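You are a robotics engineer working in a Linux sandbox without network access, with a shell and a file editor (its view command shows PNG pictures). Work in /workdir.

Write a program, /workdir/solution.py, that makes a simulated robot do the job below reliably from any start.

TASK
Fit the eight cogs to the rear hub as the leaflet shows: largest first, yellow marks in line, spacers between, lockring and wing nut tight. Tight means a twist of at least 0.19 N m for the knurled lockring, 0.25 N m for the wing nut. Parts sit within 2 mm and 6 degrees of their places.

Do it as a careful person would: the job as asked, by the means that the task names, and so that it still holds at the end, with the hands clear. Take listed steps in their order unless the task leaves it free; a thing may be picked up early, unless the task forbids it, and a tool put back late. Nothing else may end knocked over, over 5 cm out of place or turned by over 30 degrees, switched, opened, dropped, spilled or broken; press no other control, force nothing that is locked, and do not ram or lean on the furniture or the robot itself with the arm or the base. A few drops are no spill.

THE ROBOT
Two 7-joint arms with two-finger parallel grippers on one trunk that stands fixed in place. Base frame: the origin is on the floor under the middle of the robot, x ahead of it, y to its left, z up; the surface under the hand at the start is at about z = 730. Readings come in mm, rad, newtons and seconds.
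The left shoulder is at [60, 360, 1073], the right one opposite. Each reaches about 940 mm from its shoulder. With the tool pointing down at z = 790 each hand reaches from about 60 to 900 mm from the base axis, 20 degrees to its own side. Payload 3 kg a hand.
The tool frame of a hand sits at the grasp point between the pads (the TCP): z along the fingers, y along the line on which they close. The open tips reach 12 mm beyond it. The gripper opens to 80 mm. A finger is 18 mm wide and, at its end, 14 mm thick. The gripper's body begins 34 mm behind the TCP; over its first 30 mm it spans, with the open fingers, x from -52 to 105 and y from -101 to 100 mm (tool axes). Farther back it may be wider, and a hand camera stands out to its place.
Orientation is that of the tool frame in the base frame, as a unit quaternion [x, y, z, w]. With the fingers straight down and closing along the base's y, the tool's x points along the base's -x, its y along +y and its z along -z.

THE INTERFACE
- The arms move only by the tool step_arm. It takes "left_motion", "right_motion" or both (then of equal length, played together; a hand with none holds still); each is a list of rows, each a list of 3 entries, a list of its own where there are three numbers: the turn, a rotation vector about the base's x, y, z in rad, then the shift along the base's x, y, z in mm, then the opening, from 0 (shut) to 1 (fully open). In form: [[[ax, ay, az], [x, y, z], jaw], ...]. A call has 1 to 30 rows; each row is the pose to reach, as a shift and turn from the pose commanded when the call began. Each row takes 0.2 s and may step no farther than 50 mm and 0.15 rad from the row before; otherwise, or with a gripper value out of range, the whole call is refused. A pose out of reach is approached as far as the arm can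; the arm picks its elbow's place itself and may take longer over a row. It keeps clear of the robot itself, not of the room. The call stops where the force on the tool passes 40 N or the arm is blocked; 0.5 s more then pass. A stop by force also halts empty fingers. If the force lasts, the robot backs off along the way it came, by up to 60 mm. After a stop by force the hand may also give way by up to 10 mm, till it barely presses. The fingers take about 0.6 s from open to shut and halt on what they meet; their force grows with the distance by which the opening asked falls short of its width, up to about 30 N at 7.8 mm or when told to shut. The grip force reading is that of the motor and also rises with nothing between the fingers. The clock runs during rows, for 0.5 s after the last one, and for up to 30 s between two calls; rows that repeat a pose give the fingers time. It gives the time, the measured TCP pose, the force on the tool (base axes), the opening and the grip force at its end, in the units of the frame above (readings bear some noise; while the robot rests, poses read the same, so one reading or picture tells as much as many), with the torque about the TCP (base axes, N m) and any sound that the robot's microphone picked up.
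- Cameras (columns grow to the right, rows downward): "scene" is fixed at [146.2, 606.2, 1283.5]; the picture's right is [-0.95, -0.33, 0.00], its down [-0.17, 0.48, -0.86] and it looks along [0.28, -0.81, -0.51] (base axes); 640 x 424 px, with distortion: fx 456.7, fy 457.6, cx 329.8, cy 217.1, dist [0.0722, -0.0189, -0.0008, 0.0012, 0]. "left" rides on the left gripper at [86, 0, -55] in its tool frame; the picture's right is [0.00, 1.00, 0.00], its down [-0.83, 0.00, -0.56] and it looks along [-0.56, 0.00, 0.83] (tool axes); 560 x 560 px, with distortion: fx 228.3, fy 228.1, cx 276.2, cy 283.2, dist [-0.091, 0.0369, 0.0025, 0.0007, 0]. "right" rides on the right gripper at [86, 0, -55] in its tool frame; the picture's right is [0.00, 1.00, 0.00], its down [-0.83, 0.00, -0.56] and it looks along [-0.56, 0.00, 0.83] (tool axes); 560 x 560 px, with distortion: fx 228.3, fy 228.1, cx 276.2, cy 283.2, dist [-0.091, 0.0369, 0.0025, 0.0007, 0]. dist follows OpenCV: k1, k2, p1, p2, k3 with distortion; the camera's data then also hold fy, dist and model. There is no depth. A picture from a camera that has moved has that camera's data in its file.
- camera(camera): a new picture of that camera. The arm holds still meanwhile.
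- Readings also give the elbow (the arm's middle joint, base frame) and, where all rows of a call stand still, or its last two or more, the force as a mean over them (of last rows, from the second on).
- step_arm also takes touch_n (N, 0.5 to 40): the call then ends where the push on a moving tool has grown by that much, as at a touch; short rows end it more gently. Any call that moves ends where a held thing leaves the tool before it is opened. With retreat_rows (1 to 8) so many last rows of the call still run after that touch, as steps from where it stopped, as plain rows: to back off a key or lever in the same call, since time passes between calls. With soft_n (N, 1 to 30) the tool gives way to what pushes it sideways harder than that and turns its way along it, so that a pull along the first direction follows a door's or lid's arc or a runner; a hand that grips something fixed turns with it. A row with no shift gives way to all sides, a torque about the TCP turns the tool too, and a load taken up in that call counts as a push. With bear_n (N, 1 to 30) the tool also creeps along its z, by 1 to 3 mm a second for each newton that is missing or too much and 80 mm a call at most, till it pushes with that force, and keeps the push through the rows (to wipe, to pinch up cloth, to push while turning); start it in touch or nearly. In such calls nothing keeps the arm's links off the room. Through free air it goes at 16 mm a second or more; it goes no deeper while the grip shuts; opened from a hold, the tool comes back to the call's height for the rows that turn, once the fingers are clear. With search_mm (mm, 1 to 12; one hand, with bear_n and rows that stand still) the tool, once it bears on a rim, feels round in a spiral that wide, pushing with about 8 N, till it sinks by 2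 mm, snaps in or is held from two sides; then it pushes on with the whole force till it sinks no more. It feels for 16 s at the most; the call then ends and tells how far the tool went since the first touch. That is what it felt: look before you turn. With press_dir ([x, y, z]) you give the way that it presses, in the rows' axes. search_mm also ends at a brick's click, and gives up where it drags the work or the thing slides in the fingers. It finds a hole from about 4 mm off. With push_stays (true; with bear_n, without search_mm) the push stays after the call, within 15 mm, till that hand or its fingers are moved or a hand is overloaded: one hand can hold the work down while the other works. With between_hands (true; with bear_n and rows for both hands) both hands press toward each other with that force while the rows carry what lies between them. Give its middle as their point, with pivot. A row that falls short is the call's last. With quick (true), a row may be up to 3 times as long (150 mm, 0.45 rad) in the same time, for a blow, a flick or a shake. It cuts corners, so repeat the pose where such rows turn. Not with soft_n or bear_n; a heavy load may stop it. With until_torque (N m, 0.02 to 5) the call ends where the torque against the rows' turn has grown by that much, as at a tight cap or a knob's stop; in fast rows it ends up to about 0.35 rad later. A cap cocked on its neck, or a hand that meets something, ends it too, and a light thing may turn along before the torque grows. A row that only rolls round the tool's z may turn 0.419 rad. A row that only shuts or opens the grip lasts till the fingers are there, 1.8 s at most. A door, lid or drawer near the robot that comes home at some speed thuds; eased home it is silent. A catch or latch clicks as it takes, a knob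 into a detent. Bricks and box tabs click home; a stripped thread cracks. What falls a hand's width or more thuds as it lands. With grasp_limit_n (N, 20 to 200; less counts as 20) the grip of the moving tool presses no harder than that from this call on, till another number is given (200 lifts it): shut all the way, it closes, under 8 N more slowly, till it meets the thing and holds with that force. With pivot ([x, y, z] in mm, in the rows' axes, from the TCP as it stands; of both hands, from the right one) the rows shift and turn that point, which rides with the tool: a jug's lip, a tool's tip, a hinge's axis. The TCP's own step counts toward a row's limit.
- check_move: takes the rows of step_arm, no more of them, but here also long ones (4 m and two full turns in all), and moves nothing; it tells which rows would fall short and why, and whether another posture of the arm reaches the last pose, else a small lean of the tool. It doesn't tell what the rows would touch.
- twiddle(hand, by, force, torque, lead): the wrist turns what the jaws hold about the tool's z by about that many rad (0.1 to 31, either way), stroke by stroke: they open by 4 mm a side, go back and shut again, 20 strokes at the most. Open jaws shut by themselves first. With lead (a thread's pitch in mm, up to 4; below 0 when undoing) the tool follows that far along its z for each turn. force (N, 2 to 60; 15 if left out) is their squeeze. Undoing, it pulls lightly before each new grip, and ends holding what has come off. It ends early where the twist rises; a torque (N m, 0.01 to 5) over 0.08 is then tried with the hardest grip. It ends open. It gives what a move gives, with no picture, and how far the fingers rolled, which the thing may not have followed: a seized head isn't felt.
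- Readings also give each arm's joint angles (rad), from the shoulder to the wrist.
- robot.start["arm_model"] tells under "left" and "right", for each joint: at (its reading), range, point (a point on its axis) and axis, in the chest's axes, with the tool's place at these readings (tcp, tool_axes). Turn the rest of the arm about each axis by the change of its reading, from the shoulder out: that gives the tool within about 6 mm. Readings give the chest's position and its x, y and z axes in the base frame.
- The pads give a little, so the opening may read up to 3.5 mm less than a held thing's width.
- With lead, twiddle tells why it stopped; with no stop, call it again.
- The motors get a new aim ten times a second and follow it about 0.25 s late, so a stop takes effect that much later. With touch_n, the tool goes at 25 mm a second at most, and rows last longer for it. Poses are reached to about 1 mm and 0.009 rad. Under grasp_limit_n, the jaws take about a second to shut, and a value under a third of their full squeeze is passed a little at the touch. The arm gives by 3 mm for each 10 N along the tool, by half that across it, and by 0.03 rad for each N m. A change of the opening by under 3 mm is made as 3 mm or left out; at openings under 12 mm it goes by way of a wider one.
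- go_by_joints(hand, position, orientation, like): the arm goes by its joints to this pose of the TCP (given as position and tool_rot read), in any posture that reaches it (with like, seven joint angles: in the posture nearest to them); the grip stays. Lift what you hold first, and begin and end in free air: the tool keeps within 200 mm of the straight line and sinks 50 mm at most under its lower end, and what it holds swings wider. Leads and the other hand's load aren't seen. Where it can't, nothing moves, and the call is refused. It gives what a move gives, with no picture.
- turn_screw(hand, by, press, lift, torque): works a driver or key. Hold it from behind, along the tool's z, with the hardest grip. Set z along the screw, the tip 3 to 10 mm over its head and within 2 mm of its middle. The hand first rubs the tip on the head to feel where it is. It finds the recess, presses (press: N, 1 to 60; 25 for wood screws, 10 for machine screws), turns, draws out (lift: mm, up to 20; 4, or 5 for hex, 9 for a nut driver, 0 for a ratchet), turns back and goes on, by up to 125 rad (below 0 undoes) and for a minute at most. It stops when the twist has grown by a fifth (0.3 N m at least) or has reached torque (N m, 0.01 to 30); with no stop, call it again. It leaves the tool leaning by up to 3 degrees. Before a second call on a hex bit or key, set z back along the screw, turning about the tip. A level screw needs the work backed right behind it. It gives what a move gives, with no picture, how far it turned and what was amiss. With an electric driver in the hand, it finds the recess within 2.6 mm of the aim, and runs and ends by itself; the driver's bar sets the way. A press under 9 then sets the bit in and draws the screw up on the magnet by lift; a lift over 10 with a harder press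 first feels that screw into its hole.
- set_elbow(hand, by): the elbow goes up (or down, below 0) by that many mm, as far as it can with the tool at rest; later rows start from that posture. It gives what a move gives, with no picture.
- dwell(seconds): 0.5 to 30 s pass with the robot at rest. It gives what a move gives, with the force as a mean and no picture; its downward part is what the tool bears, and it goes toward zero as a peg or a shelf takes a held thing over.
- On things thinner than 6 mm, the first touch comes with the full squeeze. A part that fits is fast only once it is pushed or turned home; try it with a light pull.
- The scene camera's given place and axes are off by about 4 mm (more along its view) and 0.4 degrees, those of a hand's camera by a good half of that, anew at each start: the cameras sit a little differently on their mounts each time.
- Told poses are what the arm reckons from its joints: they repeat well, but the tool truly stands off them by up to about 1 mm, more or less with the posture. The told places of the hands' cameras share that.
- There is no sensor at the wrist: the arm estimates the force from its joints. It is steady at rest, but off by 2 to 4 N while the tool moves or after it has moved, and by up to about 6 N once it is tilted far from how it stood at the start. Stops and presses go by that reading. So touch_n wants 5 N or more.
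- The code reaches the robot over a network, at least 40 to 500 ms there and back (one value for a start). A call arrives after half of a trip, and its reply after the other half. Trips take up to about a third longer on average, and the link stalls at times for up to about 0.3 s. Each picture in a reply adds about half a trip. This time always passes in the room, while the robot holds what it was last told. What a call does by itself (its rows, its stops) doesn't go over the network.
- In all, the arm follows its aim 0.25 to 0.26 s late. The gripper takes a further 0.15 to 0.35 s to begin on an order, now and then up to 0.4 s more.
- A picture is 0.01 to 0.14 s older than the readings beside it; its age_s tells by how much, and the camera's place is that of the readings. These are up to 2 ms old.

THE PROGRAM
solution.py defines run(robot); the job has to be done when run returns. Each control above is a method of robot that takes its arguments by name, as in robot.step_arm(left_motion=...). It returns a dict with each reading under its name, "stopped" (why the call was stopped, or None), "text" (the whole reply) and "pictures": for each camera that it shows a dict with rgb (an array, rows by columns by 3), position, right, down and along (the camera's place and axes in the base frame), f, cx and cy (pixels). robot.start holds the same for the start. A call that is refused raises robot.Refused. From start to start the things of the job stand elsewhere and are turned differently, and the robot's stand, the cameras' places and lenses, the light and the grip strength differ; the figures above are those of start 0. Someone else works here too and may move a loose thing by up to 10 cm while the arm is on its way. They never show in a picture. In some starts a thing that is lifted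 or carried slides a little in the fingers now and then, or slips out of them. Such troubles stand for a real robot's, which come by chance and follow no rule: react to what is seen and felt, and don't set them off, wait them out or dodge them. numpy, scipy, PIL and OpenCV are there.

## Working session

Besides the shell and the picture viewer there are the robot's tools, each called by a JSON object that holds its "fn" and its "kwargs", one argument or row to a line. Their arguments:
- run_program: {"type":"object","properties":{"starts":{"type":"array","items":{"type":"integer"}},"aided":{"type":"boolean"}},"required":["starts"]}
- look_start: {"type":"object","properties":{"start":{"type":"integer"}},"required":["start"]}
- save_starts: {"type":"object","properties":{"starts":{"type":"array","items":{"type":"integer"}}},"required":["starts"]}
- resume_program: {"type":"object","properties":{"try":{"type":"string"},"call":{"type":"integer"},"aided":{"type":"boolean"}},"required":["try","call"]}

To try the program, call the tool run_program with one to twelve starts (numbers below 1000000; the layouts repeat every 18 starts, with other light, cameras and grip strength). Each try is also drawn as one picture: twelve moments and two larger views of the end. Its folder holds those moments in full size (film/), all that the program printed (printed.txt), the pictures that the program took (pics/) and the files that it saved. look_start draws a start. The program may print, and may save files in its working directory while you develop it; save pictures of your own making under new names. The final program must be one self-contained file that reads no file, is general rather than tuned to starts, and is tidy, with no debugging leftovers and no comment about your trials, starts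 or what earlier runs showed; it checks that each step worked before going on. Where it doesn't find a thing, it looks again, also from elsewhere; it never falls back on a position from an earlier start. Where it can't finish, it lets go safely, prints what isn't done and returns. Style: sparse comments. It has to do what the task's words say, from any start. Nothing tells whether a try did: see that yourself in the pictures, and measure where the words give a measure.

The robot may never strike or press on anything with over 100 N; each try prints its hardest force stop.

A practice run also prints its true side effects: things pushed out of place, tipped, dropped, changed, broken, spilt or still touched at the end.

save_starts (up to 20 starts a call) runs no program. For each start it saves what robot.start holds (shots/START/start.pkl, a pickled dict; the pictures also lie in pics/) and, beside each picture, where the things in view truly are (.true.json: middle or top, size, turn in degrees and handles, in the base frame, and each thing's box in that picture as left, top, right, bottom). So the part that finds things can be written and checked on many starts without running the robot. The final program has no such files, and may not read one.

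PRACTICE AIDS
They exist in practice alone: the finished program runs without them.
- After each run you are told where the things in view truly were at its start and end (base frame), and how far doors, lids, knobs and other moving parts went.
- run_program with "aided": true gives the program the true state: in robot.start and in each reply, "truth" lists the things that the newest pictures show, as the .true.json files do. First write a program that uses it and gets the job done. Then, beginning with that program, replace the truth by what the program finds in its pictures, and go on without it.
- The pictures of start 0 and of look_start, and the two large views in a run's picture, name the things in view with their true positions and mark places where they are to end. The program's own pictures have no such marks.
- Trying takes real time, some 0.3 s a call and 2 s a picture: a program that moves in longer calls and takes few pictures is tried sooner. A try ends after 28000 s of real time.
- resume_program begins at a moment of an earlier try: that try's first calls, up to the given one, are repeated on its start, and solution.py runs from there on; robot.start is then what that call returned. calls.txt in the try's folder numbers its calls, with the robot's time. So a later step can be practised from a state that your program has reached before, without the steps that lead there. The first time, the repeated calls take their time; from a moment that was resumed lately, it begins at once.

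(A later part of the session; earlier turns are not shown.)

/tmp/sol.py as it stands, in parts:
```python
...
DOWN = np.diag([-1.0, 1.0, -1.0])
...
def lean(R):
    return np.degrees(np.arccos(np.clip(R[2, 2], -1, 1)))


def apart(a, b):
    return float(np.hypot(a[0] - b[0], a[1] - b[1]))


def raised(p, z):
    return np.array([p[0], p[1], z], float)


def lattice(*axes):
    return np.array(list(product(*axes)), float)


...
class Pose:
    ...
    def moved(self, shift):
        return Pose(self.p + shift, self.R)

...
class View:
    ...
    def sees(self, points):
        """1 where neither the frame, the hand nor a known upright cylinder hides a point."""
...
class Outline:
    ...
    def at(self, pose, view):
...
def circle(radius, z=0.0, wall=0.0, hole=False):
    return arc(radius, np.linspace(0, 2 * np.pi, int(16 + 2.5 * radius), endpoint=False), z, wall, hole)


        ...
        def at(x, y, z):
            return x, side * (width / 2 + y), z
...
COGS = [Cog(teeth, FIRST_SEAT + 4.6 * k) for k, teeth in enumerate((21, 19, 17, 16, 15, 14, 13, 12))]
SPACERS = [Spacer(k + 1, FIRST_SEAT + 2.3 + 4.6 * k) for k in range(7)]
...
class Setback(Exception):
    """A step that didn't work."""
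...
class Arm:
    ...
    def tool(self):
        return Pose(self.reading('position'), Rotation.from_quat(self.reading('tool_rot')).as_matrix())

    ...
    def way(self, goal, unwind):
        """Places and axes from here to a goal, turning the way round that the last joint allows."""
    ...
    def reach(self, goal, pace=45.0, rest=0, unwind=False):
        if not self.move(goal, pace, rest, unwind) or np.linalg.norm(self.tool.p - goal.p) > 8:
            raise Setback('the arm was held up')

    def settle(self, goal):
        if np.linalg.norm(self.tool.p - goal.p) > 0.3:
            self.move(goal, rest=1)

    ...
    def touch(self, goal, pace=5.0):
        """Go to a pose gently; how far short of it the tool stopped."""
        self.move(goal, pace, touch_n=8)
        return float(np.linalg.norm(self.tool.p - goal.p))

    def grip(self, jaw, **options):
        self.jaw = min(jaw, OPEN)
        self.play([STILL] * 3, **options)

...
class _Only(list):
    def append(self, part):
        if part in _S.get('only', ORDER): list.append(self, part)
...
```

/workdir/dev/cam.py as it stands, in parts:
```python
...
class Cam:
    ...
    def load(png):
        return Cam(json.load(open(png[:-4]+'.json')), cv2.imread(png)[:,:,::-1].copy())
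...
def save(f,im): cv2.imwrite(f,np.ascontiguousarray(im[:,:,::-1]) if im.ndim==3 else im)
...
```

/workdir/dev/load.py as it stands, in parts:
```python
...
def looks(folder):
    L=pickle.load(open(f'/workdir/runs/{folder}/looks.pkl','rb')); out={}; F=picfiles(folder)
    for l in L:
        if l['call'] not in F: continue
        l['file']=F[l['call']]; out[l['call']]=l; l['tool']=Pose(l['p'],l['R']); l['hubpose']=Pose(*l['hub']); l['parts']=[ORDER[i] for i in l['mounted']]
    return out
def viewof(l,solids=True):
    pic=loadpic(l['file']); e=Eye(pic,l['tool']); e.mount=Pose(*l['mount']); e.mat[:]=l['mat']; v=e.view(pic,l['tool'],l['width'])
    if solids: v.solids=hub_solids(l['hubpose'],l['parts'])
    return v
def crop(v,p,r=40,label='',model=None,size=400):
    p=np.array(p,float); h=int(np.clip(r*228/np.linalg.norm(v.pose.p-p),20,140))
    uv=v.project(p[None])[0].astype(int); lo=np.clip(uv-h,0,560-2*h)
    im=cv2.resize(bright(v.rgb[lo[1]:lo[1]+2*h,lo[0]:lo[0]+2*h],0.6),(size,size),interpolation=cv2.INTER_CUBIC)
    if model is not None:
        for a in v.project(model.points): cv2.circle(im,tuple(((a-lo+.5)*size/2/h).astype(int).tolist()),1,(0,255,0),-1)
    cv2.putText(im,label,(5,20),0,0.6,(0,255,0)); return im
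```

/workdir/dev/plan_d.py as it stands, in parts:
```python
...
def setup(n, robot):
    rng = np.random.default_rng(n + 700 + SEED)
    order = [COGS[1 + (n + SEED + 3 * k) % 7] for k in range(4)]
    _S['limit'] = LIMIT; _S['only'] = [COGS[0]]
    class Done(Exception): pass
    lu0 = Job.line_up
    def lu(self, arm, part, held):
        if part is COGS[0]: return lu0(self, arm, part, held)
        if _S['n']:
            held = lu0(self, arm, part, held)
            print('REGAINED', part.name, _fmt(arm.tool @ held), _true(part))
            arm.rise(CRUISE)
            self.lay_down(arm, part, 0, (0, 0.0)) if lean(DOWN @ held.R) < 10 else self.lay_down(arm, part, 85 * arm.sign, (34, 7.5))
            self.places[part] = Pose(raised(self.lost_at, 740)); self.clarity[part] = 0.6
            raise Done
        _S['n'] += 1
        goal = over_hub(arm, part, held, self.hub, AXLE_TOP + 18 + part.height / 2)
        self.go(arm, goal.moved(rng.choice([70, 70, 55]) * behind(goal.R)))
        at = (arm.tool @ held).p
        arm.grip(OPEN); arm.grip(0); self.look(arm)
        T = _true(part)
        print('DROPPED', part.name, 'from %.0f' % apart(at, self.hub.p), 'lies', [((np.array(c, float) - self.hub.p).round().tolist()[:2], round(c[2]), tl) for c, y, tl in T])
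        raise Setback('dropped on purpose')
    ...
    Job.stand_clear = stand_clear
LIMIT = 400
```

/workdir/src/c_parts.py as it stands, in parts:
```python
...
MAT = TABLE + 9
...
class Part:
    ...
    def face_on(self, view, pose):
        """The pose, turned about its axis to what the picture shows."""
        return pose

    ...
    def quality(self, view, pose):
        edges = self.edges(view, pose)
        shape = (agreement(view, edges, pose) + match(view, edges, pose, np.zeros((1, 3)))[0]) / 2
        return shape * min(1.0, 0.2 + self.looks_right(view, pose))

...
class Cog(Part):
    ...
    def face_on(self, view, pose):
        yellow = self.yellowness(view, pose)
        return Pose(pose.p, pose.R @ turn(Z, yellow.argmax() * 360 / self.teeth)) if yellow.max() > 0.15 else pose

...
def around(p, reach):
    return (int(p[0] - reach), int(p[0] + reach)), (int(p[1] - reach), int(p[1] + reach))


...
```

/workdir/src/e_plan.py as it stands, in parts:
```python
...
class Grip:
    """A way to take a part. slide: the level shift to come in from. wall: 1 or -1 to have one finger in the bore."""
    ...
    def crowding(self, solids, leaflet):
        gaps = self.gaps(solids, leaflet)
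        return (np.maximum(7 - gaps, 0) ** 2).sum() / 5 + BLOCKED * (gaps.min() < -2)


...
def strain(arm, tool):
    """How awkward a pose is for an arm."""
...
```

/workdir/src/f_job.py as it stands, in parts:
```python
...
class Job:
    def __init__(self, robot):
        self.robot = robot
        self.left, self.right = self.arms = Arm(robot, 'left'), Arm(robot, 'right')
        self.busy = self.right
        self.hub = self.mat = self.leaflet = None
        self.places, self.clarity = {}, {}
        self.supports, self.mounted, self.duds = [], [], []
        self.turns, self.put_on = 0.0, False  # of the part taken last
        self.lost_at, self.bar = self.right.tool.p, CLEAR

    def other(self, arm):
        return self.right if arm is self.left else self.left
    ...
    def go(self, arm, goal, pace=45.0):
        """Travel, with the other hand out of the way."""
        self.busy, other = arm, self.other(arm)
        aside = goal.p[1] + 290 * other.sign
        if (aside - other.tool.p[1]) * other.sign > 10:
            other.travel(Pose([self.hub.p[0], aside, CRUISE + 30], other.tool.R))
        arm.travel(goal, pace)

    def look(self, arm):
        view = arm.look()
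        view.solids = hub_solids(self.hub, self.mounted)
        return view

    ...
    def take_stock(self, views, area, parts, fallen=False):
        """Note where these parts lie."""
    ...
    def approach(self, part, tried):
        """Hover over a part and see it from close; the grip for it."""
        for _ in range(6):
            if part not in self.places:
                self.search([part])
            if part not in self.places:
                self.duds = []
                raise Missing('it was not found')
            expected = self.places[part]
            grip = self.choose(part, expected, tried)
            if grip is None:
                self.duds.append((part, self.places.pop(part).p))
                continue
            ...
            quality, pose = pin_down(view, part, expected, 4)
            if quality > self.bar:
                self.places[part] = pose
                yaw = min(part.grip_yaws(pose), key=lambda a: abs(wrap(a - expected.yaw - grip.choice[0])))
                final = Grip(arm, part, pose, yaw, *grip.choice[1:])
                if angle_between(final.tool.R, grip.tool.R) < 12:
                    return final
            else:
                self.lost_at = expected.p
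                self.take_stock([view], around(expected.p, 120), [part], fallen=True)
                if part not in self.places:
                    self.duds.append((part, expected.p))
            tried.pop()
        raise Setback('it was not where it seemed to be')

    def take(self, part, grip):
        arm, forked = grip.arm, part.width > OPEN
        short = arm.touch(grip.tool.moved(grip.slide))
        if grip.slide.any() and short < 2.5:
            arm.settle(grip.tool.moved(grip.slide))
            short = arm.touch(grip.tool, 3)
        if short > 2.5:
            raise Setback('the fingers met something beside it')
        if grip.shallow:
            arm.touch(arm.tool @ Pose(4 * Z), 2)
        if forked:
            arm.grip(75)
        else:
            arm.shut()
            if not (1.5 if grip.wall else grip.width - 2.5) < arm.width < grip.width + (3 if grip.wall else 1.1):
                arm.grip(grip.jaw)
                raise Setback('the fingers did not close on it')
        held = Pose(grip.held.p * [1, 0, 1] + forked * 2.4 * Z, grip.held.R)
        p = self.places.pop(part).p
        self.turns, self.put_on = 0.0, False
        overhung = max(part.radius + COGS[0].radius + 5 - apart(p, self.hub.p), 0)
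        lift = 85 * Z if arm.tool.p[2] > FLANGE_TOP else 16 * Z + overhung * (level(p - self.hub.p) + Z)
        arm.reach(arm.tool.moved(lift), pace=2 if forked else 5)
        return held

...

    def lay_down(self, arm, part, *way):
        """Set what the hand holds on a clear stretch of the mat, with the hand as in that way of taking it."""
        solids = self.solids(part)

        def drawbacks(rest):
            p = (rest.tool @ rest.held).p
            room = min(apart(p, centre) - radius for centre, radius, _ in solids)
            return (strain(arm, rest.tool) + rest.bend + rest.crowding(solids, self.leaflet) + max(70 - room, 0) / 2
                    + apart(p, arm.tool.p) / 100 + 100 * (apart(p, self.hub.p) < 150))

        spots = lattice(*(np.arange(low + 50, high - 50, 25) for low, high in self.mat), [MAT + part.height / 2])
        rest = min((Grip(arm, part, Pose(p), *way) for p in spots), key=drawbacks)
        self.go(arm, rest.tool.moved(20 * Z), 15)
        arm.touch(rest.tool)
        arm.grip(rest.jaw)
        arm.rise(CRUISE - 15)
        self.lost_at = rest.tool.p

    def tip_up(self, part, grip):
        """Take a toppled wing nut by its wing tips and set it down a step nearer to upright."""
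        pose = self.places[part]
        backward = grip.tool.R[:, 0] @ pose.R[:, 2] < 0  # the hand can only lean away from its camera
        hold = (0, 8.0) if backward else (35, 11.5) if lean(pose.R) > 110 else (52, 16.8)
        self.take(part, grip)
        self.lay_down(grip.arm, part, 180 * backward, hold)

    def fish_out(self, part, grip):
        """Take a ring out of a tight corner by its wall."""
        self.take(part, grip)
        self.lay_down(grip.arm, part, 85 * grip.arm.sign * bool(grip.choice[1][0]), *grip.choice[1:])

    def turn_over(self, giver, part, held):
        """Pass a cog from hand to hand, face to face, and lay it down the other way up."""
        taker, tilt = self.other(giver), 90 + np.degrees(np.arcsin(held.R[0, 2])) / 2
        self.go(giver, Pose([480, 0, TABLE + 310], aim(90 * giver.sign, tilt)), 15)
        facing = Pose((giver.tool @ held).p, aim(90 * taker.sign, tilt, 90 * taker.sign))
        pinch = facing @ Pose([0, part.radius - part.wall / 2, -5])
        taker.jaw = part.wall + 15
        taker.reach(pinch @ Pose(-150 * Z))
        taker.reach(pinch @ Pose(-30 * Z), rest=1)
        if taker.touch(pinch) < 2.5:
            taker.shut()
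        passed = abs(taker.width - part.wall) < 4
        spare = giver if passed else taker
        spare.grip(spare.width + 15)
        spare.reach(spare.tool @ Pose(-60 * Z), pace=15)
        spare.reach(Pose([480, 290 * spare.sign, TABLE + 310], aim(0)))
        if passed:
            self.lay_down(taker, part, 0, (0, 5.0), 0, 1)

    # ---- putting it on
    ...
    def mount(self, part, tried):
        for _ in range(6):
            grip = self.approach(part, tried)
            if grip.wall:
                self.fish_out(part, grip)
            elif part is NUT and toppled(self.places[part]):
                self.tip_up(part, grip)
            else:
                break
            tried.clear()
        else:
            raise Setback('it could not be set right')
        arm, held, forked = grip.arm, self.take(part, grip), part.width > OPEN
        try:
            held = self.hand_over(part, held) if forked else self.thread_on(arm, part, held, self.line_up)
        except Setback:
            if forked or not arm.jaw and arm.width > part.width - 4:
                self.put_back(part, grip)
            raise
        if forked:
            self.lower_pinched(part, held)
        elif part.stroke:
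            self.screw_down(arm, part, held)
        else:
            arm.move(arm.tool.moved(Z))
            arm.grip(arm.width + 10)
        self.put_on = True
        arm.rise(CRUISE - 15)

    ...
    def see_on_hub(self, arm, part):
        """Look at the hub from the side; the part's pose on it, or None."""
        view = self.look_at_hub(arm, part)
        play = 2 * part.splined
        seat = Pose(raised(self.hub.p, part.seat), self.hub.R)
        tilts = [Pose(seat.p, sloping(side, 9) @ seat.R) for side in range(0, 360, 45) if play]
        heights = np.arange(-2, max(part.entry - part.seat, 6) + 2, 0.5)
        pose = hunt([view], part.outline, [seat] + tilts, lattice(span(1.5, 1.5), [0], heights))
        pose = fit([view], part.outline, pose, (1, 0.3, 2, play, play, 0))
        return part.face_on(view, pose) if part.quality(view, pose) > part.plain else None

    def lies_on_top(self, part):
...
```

```bash
cd /workdir; for x in "045_start11 158 176" "045_start9 138 178" "045_start2 150 165" "045_start6 150 170" "045_start1 138 200"; do set -- $x; echo "--- $x"; dev/lg $1 $2 $3 190 | grep -E " \. |approach|! |pin |take_stock .*:|lay_down|turn_over" | head -40 ; done
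```

```text
--- 045_start11 158 176
 319.7 #158 . r 2 361.8 -235.2 949.9 y-0.2 t0.3 w 43.2 g 0.0 F [-0.1, -0.5, -1.6] Tz -0.11 q7 -0.1 
 321.5 #159 . r 5 402.9 -275.1 950.0 y0.0 t33.7 w 43.2 g 0.1 F [0.0, -0.2, -0.2] Tz -0.26 q7 0.1 
 323.0 #160 . r 4 401.4 -274.5 869.8 y0.0 t34.1 w 43.2 g 0.1 F [-1.4, -0.8, -0.3] Tz 0.01 q7 0.2 
 324.4 #162 . r 2 401.2 -274.2 930.6 y0.0 t34.1 w 43.2 g 0.1 F [-0.2, -0.6, -1.3] Tz -0.07 q7 0.1 
 325.4 #163 . r 2 401.6 -194.8 950.0 y0.1 t34.1 w 43.2 g 0.1 F [0.1, -0.8, -0.2] Tz -0.21 q7 0.3 
 326.9 #164 . r 4 401.6 -195.3 869.1 y0.1 t34.0 w 43.2 g 0.0 F [-0.6, -0.7, 0.4] Tz 0.0 q7 0.4 
 326.9 #165 < take_stock None 14g:0.87(362 -259 740)
 332.4 #166 . r 2 401.7 -195.7 930.2 y0.1 t33.9 w 74.2 g 0.1 F [-1.0, -1.4, -1.0] Tz -0.2 q7 0.3 
 334.7 #167 . r 8 362.2 -258.7 950.3 y50.9 t0.1 w 74.2 g 0.1 F [0.5, 0.4, -0.9] Tz 0.18 q7 -1.0 
 337.4 #168 . r 6 362.0 -259.6 792.2 y50.7 t0.1 w 74.2 g 0.1 F [0.1, 0.0, 0.4] Tz 0.01 q7 -0.0 
 337.4 #169 pin 14-tooth cog 0.91 P(362.4 -258.7 739.8 y-69.2 l0.0) true [([362.0, -259.0, 740.0], 21.0, 0)]
 337.4 #169 < approach Grip(right 362.4 -258.7 751.5 y50.8 t0.0 ((0, 0.0), 0, 0))
 340.4 #170 . r 9 362.4 -259.4 751.6 y50.7 t0.1 w 74.2 g 0.0 F [0.5, -0.1, -0.3] Tz 0.06 q7 0.4 {touch_n: 8} [stops so far: 1, the hardest at 40 N, STOP 9 (right hand): the force on the tool
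 341.7 #171 . r 3 362.4 -259.5 751.7 y50.6 t0.1 w 74.2 g 0.0 F [0.5, -1.2, -1.6] Tz 0.09 q7 0.4 {touch_n: 8} [stops so far: 1, the hardest at 40 N, "STOP 3 (right hand): the force on the too
 343.8 #172 . r 3 362.5 -259.5 751.6 y50.7 t0.1 w 58.3 g 18.8 F [0.9, -1.0, -2.1] Tz 0.1 q7 0.4 {grasp_limit_n: 20} [stops so far: 1, the hardest at 40 N]
 345.1 #173 . r 3 362.5 -259.5 751.6 y50.7 t0.1 w 58.3 g 24.3 F [0.9, -1.0, -2.1] Tz 0.08 q7 0.4 {grasp_limit_n: 200} [stops so far: 1, the hardest at 40 N]
 346.6 #174 . r 4 361.7 -259.3 767.7 y50.7 t0.1 w 58.3 g 25.2 F [-0.4, -0.7, -1.2] Tz -0.01 q7 0.3 [stops so far: 1, the hardest at 40 N]
 349.2 #175 . r 4 362.1 -258.5 937.0 y50.6 t0.1 w 58.3 g 24.9 F [0.1, 0.6, -1.6] Tz 0.0 q7 -1.0 [stops so far: 1, the hardest at 40 N]
 353.1 #176 . r 16 514.1 -125.9 936.3 y-59.9 t0.4 w 58.3 g 24.7 F [-0.1, -0.3, 0.0] Tz -0.04 q7 0.9 [stops so far: 1, the hardest at 40 N]
--- 045_start9 138 178
 286.2 #138 > turn_over left 16-tooth cog P(-0.2 -0.1 11.7 y160.0 l180.0)
 287.7 #139 . l 1 414.8 -41.0 949.9 y160.4 t0.4 w 66.4 g 22.9 F [-1.2, -0.2, -1.3] Tz 0.03 q7 -2.6 
 293.0 #140 . l 22 448.6 -19.1 996.3 y-49.1 t47.1 w 66.4 g 23.3 F [-3.0, 3.0, -0.1] Tz 0.44 q7 -1.3 
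 298.0 #141 . l 21 479.7 0.1 1040.4 y89.7 t89.9 w 66.4 g 22.8 F [-3.3, 4.8, 3.6] Tz 0.65 q7 0.6 
 301.6 #142 . r 14 479.9 -166.5 1064.3 y-0.2 t89.8 w 35.2 g 0.1 F [6.9, -3.3, -2.1] Tz 1.08 q7 -0.9 
 303.2 #143 . r 4 479.7 -45.8 1064.1 y0.3 t90.3 w 35.2 g 0.1 F [6.0, -3.3, -0.7] Tz 1.05 q7 -0.9 
 305.2 #144 . r 6 479.9 -17.1 1063.3 y-0.2 t89.8 w 35.2 g 0.2 F [5.8, -1.7, -0.6] Tz 1.02 q7 -0.9 {touch_n: 8} 
 307.2 #145 . r 3 479.3 -17.3 1064.3 y-0.6 t89.8 w 19.6 g 16.4 F [3.8, -0.4, 1.9] Tz 1.04 q7 -0.9 {grasp_limit_n: 20} 
 308.6 #146 . r 3 479.3 -16.8 1064.2 y-0.6 t90.0 w 18.9 g 22.4 F [2.4, -1.4, 1.2] Tz 1.05 q7 -0.9 {grasp_limit_n: 200} 
 310.4 #147 . l 3 479.4 -0.3 1040.3 y90.0 t90.0 w 80.0 g 0.1 F [-2.7, 5.0, 3.1] Tz 0.81 q7 0.6 
 312.3 #148 . l 5 480.0 59.4 1040.1 y90.0 t90.0 w 80.0 g 0.0 F [-3.2, 6.2, 2.0] Tz 0.75 q7 0.6 
 316.5 #149 . l 17 480.3 290.4 1040.5 y0.1 t0.1 w 80.0 g 0.1 F [-0.9, -0.9, -0.6] Tz 0.15 q7 0.0 
 316.5 #149 > lay_down right 16-tooth cog 0 [0,5.00] 0 1
 322.1 #150 . r 19 388.8 -258.7 949.8 y0.5 t0.2 w 18.5 g 21.8 F [-0.2, -1.1, -1.6] Tz 0.03 q7 0.0 
 325.7 #151 . r 14 388.2 -258.1 771.4 y0.1 t0.1 w 18.5 g 21.7 F [-0.7, -2.3, -0.6] Tz 0.14 q7 0.9 
 327.6 #152 . r 4 387.1 -258.1 751.6 y0.1 t0.1 w 18.5 g 21.3 F [0.5, -1.6, -0.6] Tz 0.18 q7 1.0 {touch_n: 8} [stops so far: 1, the hardest at 40 N, STOP 4 (right hand): the force on the tool
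 329.4 #153 . r 3 387.2 -258.2 751.5 y0.1 t0.1 w 35.5 g 0.0 F [0.2, -1.8, -0.9] Tz 0.17 q7 1.0 [stops so far: 1, the hardest at 40 N]
 332.3 #154 . r 5 388.2 -258.4 935.1 y-0.0 t0.3 w 35.5 g 0.1 F [-0.5, -1.4, -0.7] Tz 0.04 q7 -0.0 [stops so far: 1, the hardest at 40 N]
 332.3 #154 < lay_down None
 332.3 #154 < turn_over None
 332.3 #154 ! line_up it lay face down
 332.3 #154 ! thread_on it lay face down
 332.3 #154 ! mount it lay face down
 333.7 #155 . l 3 480.2 290.0 1040.4 y0.2 t0.1 w 80.0 g 0.0 F [-0.7, -1.1, -1.0] Tz 0.12 q7 0.0 [stops so far: 1, the hardest at 40 N]
 334.7 #156 . l 1 480.2 290.0 1040.4 y0.2 t0.1 w 80.0 g 0.1 F [-0.7, -1.3, -1.0] Tz 0.1 q7 0.0 [stops so far: 1, the hardest at 40 N]
 337.1 #157 . r 3 387.3 -258.2 934.9 y-0.0 t0.3 w 47.5 g 0.2 F [-0.2, -1.6, -1.5] Tz 0.04 q7 -0.0 [stops so far: 1, the hardest at 40 N]
 338.3 #158 . r 2 386.7 -258.4 950.1 y-0.0 t0.3 w 47.5 g 0.1 F [-0.4, -2.3, -2.1] Tz 0.06 q7 -0.0 [stops so far: 1, the hardest at 40 N]
 340.1 #159 . r 5 428.0 -297.9 950.0 y0.2 t33.9 w 47.5 g 0.1 F [0.2, -3.6, -0.8] Tz -0.14 q7 0.1 [stops so far: 1, the hardest at 40 N]
 341.8 #160 . r 4 429.3 -298.7 869.6 y-0.0 t33.9 w 47.5 g 0.0 F [0.8, -2.8, -1.4] Tz -0.05 q7 0.2 [stops so far: 1, the hardest at 40 N]
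 343.4 #162 . r 2 429.3 -298.2 930.9 y0.0 t33.8 w 47.5 g 0.1 F [1.8, -3.6, -1.7] Tz -0.13 q7 0.1 [stops so far: 1, the hardest at 40 N]
 344.7 #163 . r 2 428.3 -219.0 949.5 y-0.2 t33.8 w 47.5 g 0.1 F [1.4, -3.5, -2.0] Tz -0.05 q7 0.3 [stops so far: 1, the hardest at 40 N]
 346.3 #164 . r 4 428.2 -218.4 869.7 y0.0 t34.4 w 47.5 g 0.0 F [1.2, -3.9, -0.3] Tz -0.11 q7 0.3 [stops so far: 1, the hardest at 40 N]
 346.3 #165 < take_stock None 16g:0.85(387 -283 740)
 357.4 #166 . r 2 427.7 -217.8 930.4 y-0.1 t34.4 w 79.6 g 0.0 F [1.3, -3.8, -2.3] Tz -0.12 q7 0.3 [stops so far: 1, the hardest at 40 N]
 359.4 #167 . r 6 388.1 -284.2 949.5 y-25.1 t0.2 w 79.6 g 0.0 F [-0.3, -1.6, -0.8] Tz 0.0 q7 0.3 [stops so far: 1, the hardest at 40 N]
 361.9 #168 . r 6 387.1 -282.5 791.8 y-25.0 t0.4 w 79.6 g 0.0 F [0.5, -1.1, -0.9] Tz 0.17 q7 1.2 [stops so far: 1, the hardest at 40 N]
 361.9 #169 pin 16-tooth cog 0.89 P(387.8 -282.8 739.8 y54.9 l0.0) true [([387.0, -282.0, 740.0], 145.0, 0)]
 361.9 #169 < approach Grip(right 387.8 -282.8 751.5 y-25.1 t0.0 ((0, 0.0), 0, 0))
 365.1 #170 . r 9 387.3 -282.6 751.6 y-25.0 t0.1 w 79.6 g 0.0 F [-0.7, -0.4, -0.5] Tz 0.03 q7 1.6 {touch_n: 8} [stops so far: 1, the hardest at 40 N]
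 366.5 #171 . r 3 387.3 -282.6 751.5 y-25.0 t0.1 w 79.6 g 0.1 F [0.3, -0.2, -0.4] Tz 0.02 q7 1.6 {touch_n: 8} [stops so far: 1, the hardest at 40 N, "STOP 3 (right hand): the force on the to
--- 045_start2 150 165
 307.9 #150 . r 10 388.9 -279.7 951.0 y-70.0 t0.1 w 80.1 g 0.1 F [1.6, -0.2, 0.5] Tz -0.06 q7 1.0 
 311.0 #151 . r 6 388.7 -279.9 791.7 y-70.7 t0.1 w 80.1 g 0.0 F [-1.2, 2.2, 0.0] Tz 0.16 q7 0.8 
 311.0 #152 pin 16-tooth cog 0.92 P(388.9 -281.1 739.8 y29.8 l0.0) true [([389.0, -281.0, 740.0], 120.0, 0)]
 311.0 #152 < approach Grip(right 388.9 -281.1 751.5 y-70.2 t0.0 ((0, 0.0), 0, 0))
 313.9 #153 . r 9 388.6 -281.3 751.3 y-70.2 t0.0 w 80.1 g 0.0 F [1.7, 1.4, 0.9] Tz 0.16 q7 0.4 {touch_n: 8} 
 315.3 #154 . r 3 388.3 -281.3 751.3 y-70.2 t0.0 w 80.1 g 0.1 F [0.7, 1.8, 1.6] Tz 0.12 q7 0.4 {touch_n: 8} ["STOP 3 (right hand): the force on the tool changed by as much as was asked; the 
 317.3 #155 . r 3 388.8 -281.3 751.3 y-70.2 t0.0 w 66.3 g 19.5 F [1.0, 2.2, 0.0] Tz 0.02 q7 0.4 {grasp_limit_n: 20} 
 318.6 #156 . r 3 388.8 -281.3 751.3 y-70.2 t0.0 w 66.0 g 32.8 F [0.8, 2.3, 0.1] Tz 0.03 q7 0.4 {grasp_limit_n: 200} 
 320.1 #157 . r 4 389.2 -281.1 766.7 y-70.0 t0.0 w 66.0 g 33.6 F [-0.3, 2.5, -1.7] Tz -0.01 q7 0.5 
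 322.3 #158 . l 7 479.5 294.5 980.3 y-0.1 t0.3 w 47.3 g 0.1 F [-0.9, 0.9, 0.7] Tz 0.05 q7 0.2 
 324.5 #159 . r 4 388.9 -280.6 937.6 y-70.2 t0.2 w 66.0 g 33.5 F [1.4, 2.7, 0.0] Tz 0.13 q7 0.9 
 329.0 #160 . r 21 481.2 -26.7 936.6 y64.3 t0.1 w 0.0 g 24.4 F [0.3, 2.0, -1.0] Tz 0.14 q7 -0.1 [STOP 18 (right hand): the held thing left the tool]
 329.0 #160 ! line_up it slipped out of the fingers
 329.0 #160 ! thread_on it slipped out of the fingers
 329.0 #160 ! mount it slipped out of the fingers
 330.8 #161 . l 3 479.6 294.3 980.1 y-0.1 t0.2 w 59.3 g 0.1 F [-0.6, -0.3, 2.0] Tz -0.07 q7 0.2 
 331.7 #162 . l 1 479.6 294.3 980.1 y-0.1 t0.3 w 59.3 g 0.1 F [-0.7, -0.2, 1.8] Tz -0.08 q7 0.2 
 333.2 #163 . r 3 481.0 -27.0 936.8 y64.3 t0.3 w 12.0 g 0.1 F [0.1, 2.0, -1.2] Tz 0.05 q7 -0.1 
 334.2 #164 . r 1 480.7 -27.0 949.6 y64.3 t0.3 w 12.0 g 0.1 F [0.9, 0.6, -3.1] Tz -0.04 q7 -0.1 
 338.9 #165 . r 20 479.3 -189.8 950.1 y-89.8 t34.2 w 79.6 g 0.0 F [-1.4, 2.9, -0.1] Tz -0.04 q7 1.4 
--- 045_start6 150 170
 268.0 #150 . l 5 589.1 45.3 949.9 y6.3 t0.4 w 65.8 g 0.0 F [1.4, 2.0, -1.1] Tz 0.06 q7 0.7 
 269.8 #151 . l 6 589.4 43.4 791.7 y5.6 t0.3 w 65.8 g 0.0 F [0.4, 0.8, -0.2] Tz -0.08 q7 0.7 
 269.8 #152 pin 12-tooth cog 0.76 P(591.0 44.5 739.8 y-173.8 l0.0) true [([589.0, 44.0, 740.0], -84.0, 0)]
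 269.8 #152 < approach Grip(left 591.0 44.5 751.5 y6.2 t0.0 ((0, 0.0), 0, 0))
 272.3 #153 . l 9 591.8 44.7 752.4 y6.2 t0.3 w 65.8 g 0.0 F [0.0, 1.2, 1.9] Tz 0.0 q7 0.7 {touch_n: 8} 
 273.7 #154 . l 3 591.7 44.7 752.3 y6.2 t0.1 w 66.0 g 0.1 F [0.5, 1.6, -0.3] Tz -0.04 q7 0.7 {touch_n: 8} ["STOP 3 (left hand): the force on the tool changed by as much as was asked; the com
 275.6 #155 . l 3 591.6 44.7 752.3 y6.2 t0.1 w 50.5 g 18.7 F [0.5, 1.4, -0.3] Tz -0.04 q7 0.7 {grasp_limit_n: 20} 
 276.8 #156 . l 3 591.7 44.7 752.3 y6.2 t0.1 w 50.3 g 30.6 F [0.3, 1.2, -0.1] Tz -0.04 q7 0.7 {grasp_limit_n: 200} 
 278.2 #157 . l 4 591.4 44.2 768.3 y6.2 t0.1 w 50.3 g 30.4 F [0.5, 1.7, -1.0] Tz 0.01 q7 0.7 
 279.9 #158 . r 6 581.1 -404.9 980.1 y-0.1 t0.4 w 79.6 g 0.1 F [-0.2, 0.6, -0.3] Tz -0.01 q7 -0.1 
 281.3 #159 . l 4 591.2 45.3 936.2 y6.2 t0.1 w 50.3 g 30.1 F [-0.3, 1.7, -0.7] Tz -0.06 q7 0.7 
 283.1 #160 . l 6 650.9 -114.7 937.0 y0.7 t0.2 w 50.3 g 30.2 F [0.3, 1.6, -0.8] Tz 0.01 q7 0.8 
 285.3 #162 . l 7 581.7 -115.4 937.3 y0.5 t0.3 w 50.3 g 30.3 F [1.1, 1.5, -1.0] Tz 0.0 q7 0.8 
 286.4 #164 . l 1 581.4 -115.1 950.0 y0.5 t0.3 w 50.3 g 29.9 F [1.1, 1.1, -2.4] Tz -0.08 q7 0.8 
 286.4 #164 > lay_down left 12-tooth cog 0 [0,0.00]
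 290.2 #165 . l 11 587.7 44.8 950.7 y-0.3 t0.2 w 50.3 g 29.6 F [0.5, -0.3, -0.9] Tz -0.14 q7 0.6 
 291.8 #166 . l 14 588.0 45.2 875.5 y-0.3 t0.3 w 0.0 g 21.5 F [0.9, 0.1, 1.1] Tz -0.07 q7 0.6 [heard: thud, STOP 6 (left hand): the held thing left the tool]
 291.8 #166 ! lay_down it slipped out of the fingers
 291.8 #166 ! thread_on it slipped out of the fingers
 291.8 #166 ! mount it slipped out of the fingers
 293.4 #167 . l 3 588.0 45.2 875.2 y-0.3 t0.3 w 12.1 g 0.1 F [0.5, 0.3, 0.8] Tz 0.0 q7 0.6 
 295.1 #168 . l 5 588.4 44.7 950.7 y-0.3 t0.3 w 12.1 g 0.1 F [2.0, 1.1, 0.3] Tz -0.08 q7 0.6 
 296.3 #169 . r 3 581.0 -404.5 980.0 y-0.1 t0.4 w 79.6 g 0.0 F [-0.7, 2.0, -0.6] Tz 0.1 q7 -0.1 
 297.1 #170 . r 1 581.0 -404.5 980.0 y-0.1 t0.4 w 79.6 g 0.0 F [-0.6, 1.9, -0.5] Tz 0.09 q7 -0.1 
--- 045_start1 138 200
 253.1 #138 < take_stock None 14g:0.65(482 -6 754)
 267.9 #139 . l 16 501.1 5.8 950.3 y115.9 t34.2 w 31.4 g 0.1 F [2.6, 1.3, 0.3] Tz -0.23 q7 1.7 
 269.9 #140 . l 6 501.1 4.9 805.3 y115.8 t33.6 w 31.4 g 0.1 F [0.8, -0.3, 0.9] Tz -0.09 q7 0.7 
 269.9 #141 pin 14-tooth cog 0.30 P(480.4 -4.1 753.8 y-4.8 l0.0) true [([482.0, -4.0, 754.0], 86.0, 161)]
 272.7 #142 . l 3 500.8 4.5 930.4 y115.8 t33.5 w 31.4 g 0.1 F [0.8, 0.6, -0.7] Tz -0.19 q7 1.6 
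 277.1 #143 . l 18 522.0 -45.0 929.5 y-0.1 t34.4 w 31.4 g 0.0 F [0.6, 0.3, 0.9] Tz 0.2 q7 0.7 
 279.1 #145 . l 4 521.5 34.2 930.4 y0.4 t33.8 w 31.4 g 0.0 F [1.9, -0.4, -0.6] Tz 0.34 q7 0.6 
 292.2 #147 . l 4 562.7 -10.0 929.2 y-0.4 t34.0 w 31.4 g 0.0 F [-0.1, 0.2, 0.1] Tz 0.27 q7 0.6 
 293.9 #149 . l 2 562.9 70.3 950.2 y0.2 t33.9 w 31.4 g 0.1 F [0.5, -0.8, 0.1] Tz 0.21 q7 0.5 
 295.5 #150 . l 4 563.5 70.4 870.1 y0.2 t34.1 w 31.4 g 0.0 F [0.8, 0.8, 0.1] Tz 0.29 q7 0.5 
 305.5 #152 . l 2 564.1 70.4 930.8 y0.4 t34.0 w 31.4 g 0.0 F [1.5, 0.5, -0.6] Tz 0.31 q7 0.5 
 307.6 #153 . l 7 398.5 -9.5 928.9 y-0.5 t34.1 w 31.4 g 0.0 F [0.9, 0.5, -1.0] Tz 0.39 q7 0.6 
 309.3 #155 . l 2 398.3 70.2 950.0 y0.1 t34.1 w 31.4 g 0.1 F [1.3, -0.8, -1.4] Tz 0.18 q7 0.5 
 310.9 #156 . l 4 399.5 70.2 870.2 y0.1 t34.1 w 31.4 g 0.0 F [0.2, 0.2, 1.4] Tz 0.36 q7 0.5 
 322.4 #158 . l 2 399.8 70.8 949.9 y0.1 t33.9 w 31.4 g 0.1 F [1.5, 0.1, -0.4] Tz 0.37 q7 0.5 
 323.9 #159 . l 4 479.3 88.9 980.4 y0.1 t34.0 w 31.4 g 0.0 F [1.6, 0.0, -0.4] Tz 0.32 q7 0.5 
 327.2 #160 . r 12 563.1 -200.0 949.8 y-0.0 t33.6 w 80.0 g 0.0 F [-0.5, 0.4, 1.5] Tz 0.05 q7 0.3 
 328.8 #161 . r 4 563.5 -200.2 870.3 y-0.2 t34.3 w 80.0 g 0.0 F [-0.4, -0.2, 1.0] Tz 0.06 q7 0.3 
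 330.9 #163 . l 4 479.1 170.0 979.6 y0.1 t34.0 w 31.4 g 0.0 F [2.4, -0.3, 0.3] Tz 0.28 q7 0.3 
 332.0 #164 . r 2 563.1 -201.0 930.2 y-0.2 t34.2 w 80.0 g 0.0 F [-0.4, -1.1, 0.0] Tz -0.06 q7 0.3 
 333.7 #165 . r 4 562.7 -119.8 929.8 y-0.0 t34.2 w 80.0 g 0.1 F [-0.8, 0.5, 0.8] Tz 0.06 q7 0.4 
 345.6 #167 . r 5 398.7 -201.1 949.6 y-0.2 t33.8 w 80.0 g 0.0 F [-0.3, -0.1, -0.1] Tz -0.02 q7 0.2 
 347.2 #168 . r 4 399.4 -199.5 870.3 y0.4 t34.1 w 80.0 g 0.1 F [-0.4, -0.3, 1.2] Tz 0.1 q7 0.3 
 348.8 #170 . r 2 400.1 -200.0 930.1 y0.4 t33.8 w 80.0 g 0.1 F [-1.4, -0.9, 0.9] Tz -0.1 q7 0.2 
 350.4 #171 . r 4 398.4 -119.9 929.9 y-0.1 t34.0 w 80.0 g 0.0 F [-0.6, -0.2, 1.3] Tz -0.05 q7 0.4 
 354.8 #173 . l 2 563.0 181.1 950.1 y-0.1 t34.4 w 31.4 g 0.1 F [0.6, 0.2, 0.4] Tz 0.41 q7 0.3 
 356.4 #174 . l 4 563.1 180.9 870.2 y-0.1 t33.8 w 31.4 g 0.0 F [1.2, 0.5, -0.1] Tz 0.25 q7 0.3 
 358.0 #176 . l 2 562.9 181.2 929.8 y-0.1 t33.7 w 31.4 g 0.1 F [1.3, 0.6, -0.5] Tz 0.32 q7 0.3 
 359.2 #177 . l 2 563.3 260.9 951.0 y-0.1 t33.7 w 31.4 g 0.0 F [1.8, -0.5, -1.0] Tz 0.28 q7 0.2 
 360.8 #178 . l 4 563.2 260.8 869.1 y0.0 t34.1 w 31.4 g 0.0 F [1.0, -0.5, -0.2] Tz 0.25 q7 0.2 
 370.1 #180 . l 2 563.1 260.4 930.6 y0.1 t34.0 w 31.4 g 0.1 F [0.8, -0.3, -1.4] Tz 0.26 q7 0.2 
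 371.9 #181 . l 5 398.4 181.5 949.3 y-0.0 t34.1 w 31.4 g 0.0 F [1.3, 0.0, -0.3] Tz 0.35 q7 0.3 
 373.5 #182 . l 4 399.3 181.1 870.1 y-0.1 t34.3 w 31.4 g 0.1 F [1.3, -0.6, 0.2] Tz 0.29 q7 0.3 
 375.3 #184 . l 2 399.6 180.4 930.7 y0.0 t34.1 w 31.4 g 0.0 F [1.3, 0.6, -0.1] Tz 0.35 q7 0.3 
 376.5 #185 . l 2 399.3 261.0 950.2 y0.0 t34.1 w 31.4 g 0.1 F [0.9, -0.8, -0.5] Tz 0.36 q7 0.1 
 378.1 #186 . l 4 398.4 261.5 869.4 y-0.0 t34.2 w 31.4 g 0.0 F [0.8, 0.5, -0.2] Tz 0.39 q7 0.2 
 386.9 #188 . r 8 563.1 -391.1 950.1 y-0.2 t34.1 w 80.0 g 0.1 F [0.0, 0.9, 0.3] Tz 0.01 q7 0.0 
 388.5 #189 . r 4 562.6 -390.6 869.7 y0.4 t34.2 w 80.0 g 0.1 F [-0.9, -0.1, 1.3] Tz 0.12 q7 0.1 
 390.1 #191 . r 2 563.4 -391.2 930.0 y0.4 t34.1 w 80.0 g 0.0 F [-0.2, -0.1, 0.7] Tz 0.14 q7 0.0 
 391.3 #192 . r 2 562.5 -311.3 950.8 y-0.1 t34.1 w 80.0 g 0.0 F [-1.6, 0.0, 0.7] Tz 0.04 q7 0.2 
```

```bash
cd /workdir; python3 - <<'E'
def sub(f,a,b):
    s=open(f).read(); assert s.count(a)==1,(f,a,s.count(a)); open(f,'w').write(s.replace(a,b))
C,E_,F='src/c_parts.py','src/e_plan.py','src/f_job.py'
sub(F,'''        self.supports, self.mounted, self.duds = [], [], []
''','''        self.supports, self.free_pegs, self.mounted, self.duds = [], [], [], []
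''')
sub(F,'''                self.lost_at = expected.p
                self.take_stock([view], around(expected.p, 120), [part], fallen=True)
''','''                self.lost_at = expected.p
                arm.reach(arm.tool.moved(50 * Z), rest=2)
                self.take_stock([view, self.look(arm)], around(expected.p, 120), [part], fallen=True)
''')
sub(F,'''        short = arm.touch(grip.tool.moved(grip.slide))
        if grip.slide.any() and short < 2.5:
            arm.settle(grip.tool.moved(grip.slide))
            short = arm.touch(grip.tool, 3)
        if short > 2.5:
            raise Setback('the fingers met something beside it')
        if grip.shallow:
            arm.touch(arm.tool @ Pose(4 * Z), 2)
''','''        beside = grip.tool.moved(grip.slide)
        short = arm.touch(beside @ Pose(-3 * grip.shallow * Z))
        if grip.shallow and short < 2.5:
            arm.touch(beside @ Pose(4 * Z), 1)
        if grip.slide.any() and short < 2.5:
            arm.settle(beside)
            short = arm.touch(grip.tool, 3)
        if short > 2.5:
            raise Setback('the fingers met something beside it')
''')
sub(F,'''        self.turns, self.put_on = 0.0, False
        overhung''','''        self.turns, self.put_on = 0.0, False
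        if part.teeth and p[2] == part.stand:
            self.free_pegs.append(p)
        overhung''')
sub(F,'''    def lay_down(self, arm, part, *way):
        """Set what the hand holds on a clear stretch of the mat, with the hand as in that way of taking it."""
        solids = self.solids(part)

        def drawbacks(rest):
            p = (rest.tool @ rest.held).p
            room = min(apart(p, centre) - radius for centre, radius, _ in solids)
            return (strain(arm, rest.tool) + rest.bend + rest.crowding(solids, self.leaflet) + max(70 - room, 0) / 2
                    + apart(p, arm.tool.p) / 100 + 100 * (apart(p, self.hub.p) < 150))

        spots = lattice(*(np.arange(low + 50, high - 50, 25) for low, high in self.mat), [MAT + part.height / 2])
        rest = min((Grip(arm, part, Pose(p), *way) for p in spots), key=drawbacks)
        self.go(arm, rest.tool.moved(20 * Z), 15)
        arm.touch(rest.tool)
''','''    def lay_down(self, arm, part, yaws, *way):
        """Put a cog back on a free peg, or anything else on a clear stretch of the mat, holding it in that way."""
        solids, pegs = self.solids(part), [p + 14 * Z for p in self.free_pegs if part.teeth]

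        def drawbacks(rest):
            p = rest.tool.p
            room = min(apart(p, centre) - radius for centre, radius, _ in solids)
            cramped = 0 if pegs else max(70 - room, 0) / 2 + 100 * (apart(p, self.hub.p) < 150)
            return (strain(arm, rest.tool) + rest.bend + rest.crowding(solids, self.leaflet) + cramped
                    + apart(p, arm.tool.p) / 100)

        clear = lattice(*(np.arange(low + 50, high - 50, 25) for low, high in self.mat), [MAT + part.height / 2])
        rest = min((Grip(arm, part, Pose(p), yaw, *way) for p in pegs or clear for yaw in yaws), key=drawbacks)
        self.go(arm, rest.tool.moved(12 * Z), 25)
        arm.touch(rest.tool, 3)
''')
sub(F,'''        self.lay_down(grip.arm, part, 180 * backward, hold)

    def fish_out(self, part, grip):
        """Take a ring out of a tight corner by its wall."""
        self.take(part, grip)
        self.lay_down(grip.arm, part, 85 * grip.arm.sign * bool(grip.choice[1][0]), *grip.choice[1:])
''','''        self.lay_down(grip.arm, part, [180 * backward], hold)

    def fish_out(self, part, grip):
        """Bring a ring that only the fingertips get hold of to where it can be taken properly."""
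        self.take(part, grip)
        self.lay_down(grip.arm, part, range(0, 360, 45), grip.choice[1], 0, grip.wall)
''')
sub(F,'''            self.lay_down(taker, part, 0, (0, 5.0), 0, 1)
''','''            self.lay_down(taker, part, range(0, 360, 45), (0, 5.0), 0, 1)
''')
sub(F,'''            if grip.wall:
                self.fish_out''','''            if grip.wall or grip.shallow and part.teeth:
                self.fish_out''')
sub(F,'''        return part.face_on(view, pose) if part.quality(view, pose) > part.plain else None
''','''        least = self.bar + 0.04 if part.teeth and not self.put_on else part.plain  # the cog under it looks alike
        return part.face_on(view, pose) if part.quality(view, pose) > least else None
''')
sub(F,'''        for _ in range(6):
            try:
                if at_hub''','''        for _ in range(8):
            try:
                if at_hub''')
E
grep -n "rest.jaw" -B3 -A4 src/f_job.py; python3 - <<'E'
exec(open('/workdir/dev/load.py').read())
L=looks('045_start9'); import itertools
ims=[]
for c in (81,):
    pass
cs=sorted(L); 
for c in cs:
    l=L[c]
    if 'search' in l['by']:
        v=viewof(l); p=np.array([445,150,762.])
        if v.sees(p[None])[0] and len(ims)<2: ims.append(crop(v,p,40,str(c),(circle(15,5)+circle(20,-1)).at(Pose(p),v)))
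save('/tmp/a.png',np.hstack(ims))
E
```

```text
246-        rest = min((Grip(arm, part, Pose(p), yaw, *way) for p in pegs or clear for yaw in yaws), key=drawbacks)
247-        self.go(arm, rest.tool.moved(12 * Z), 25)
248-        arm.touch(rest.tool, 3)
249:        arm.grip(rest.jaw)
250-        arm.rise(CRUISE - 15)
251-        self.lost_at = rest.tool.p
252-
253-    def tip_up(self, part, grip):
```

```bash
cd /workdir; python3 - <<'E'
def sub(f,a,b):
    s=open(f).read(); assert s.count(a)==1,(f,a,s.count(a)); open(f,'w').write(s.replace(a,b))
F='src/f_job.py'
sub(F,'''        if part.teeth and p[2] == part.stand:
''','''        if part.teeth and any(np.linalg.norm(p - centre) < 3 for centre, _, _ in self.supports):
''')
P='dev/plan_d.py'
sub(P,"_S['only'] = [COGS[0]]","_S['only'] = [COGS[0], SPACERS[0]]")
sub(P,"if part is COGS[0]: return","if part in (COGS[0], SPACERS[0]): return")
sub(P,"""            self.lay_down(arm, part, 0, (0, 0.0)) if lean(DOWN @ held.R) < 10 else self.lay_down(arm, part, 85 * arm.sign, (34, 7.5))
            self.places[part] = Pose(raised(self.lost_at, 740)); self.clarity[part] = 0.6
""","""            self.lay_down(arm, part, range(0, 360, 45), (0, 8.3) if lean(DOWN @ held.R) < 10 else (34, 7.5))
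            self.places[part] = Pose(raised(self.lost_at, 762)); self.clarity[part] = 0.6
            self.free_pegs = [p for p in self.free_pegs if apart(p, self.lost_at) > 30]
""")
sub(P,"LIMIT = 400","LIMIT = 560")
E
dev/mk dev/plan_d.py
```

```text
1868 solution.py
```

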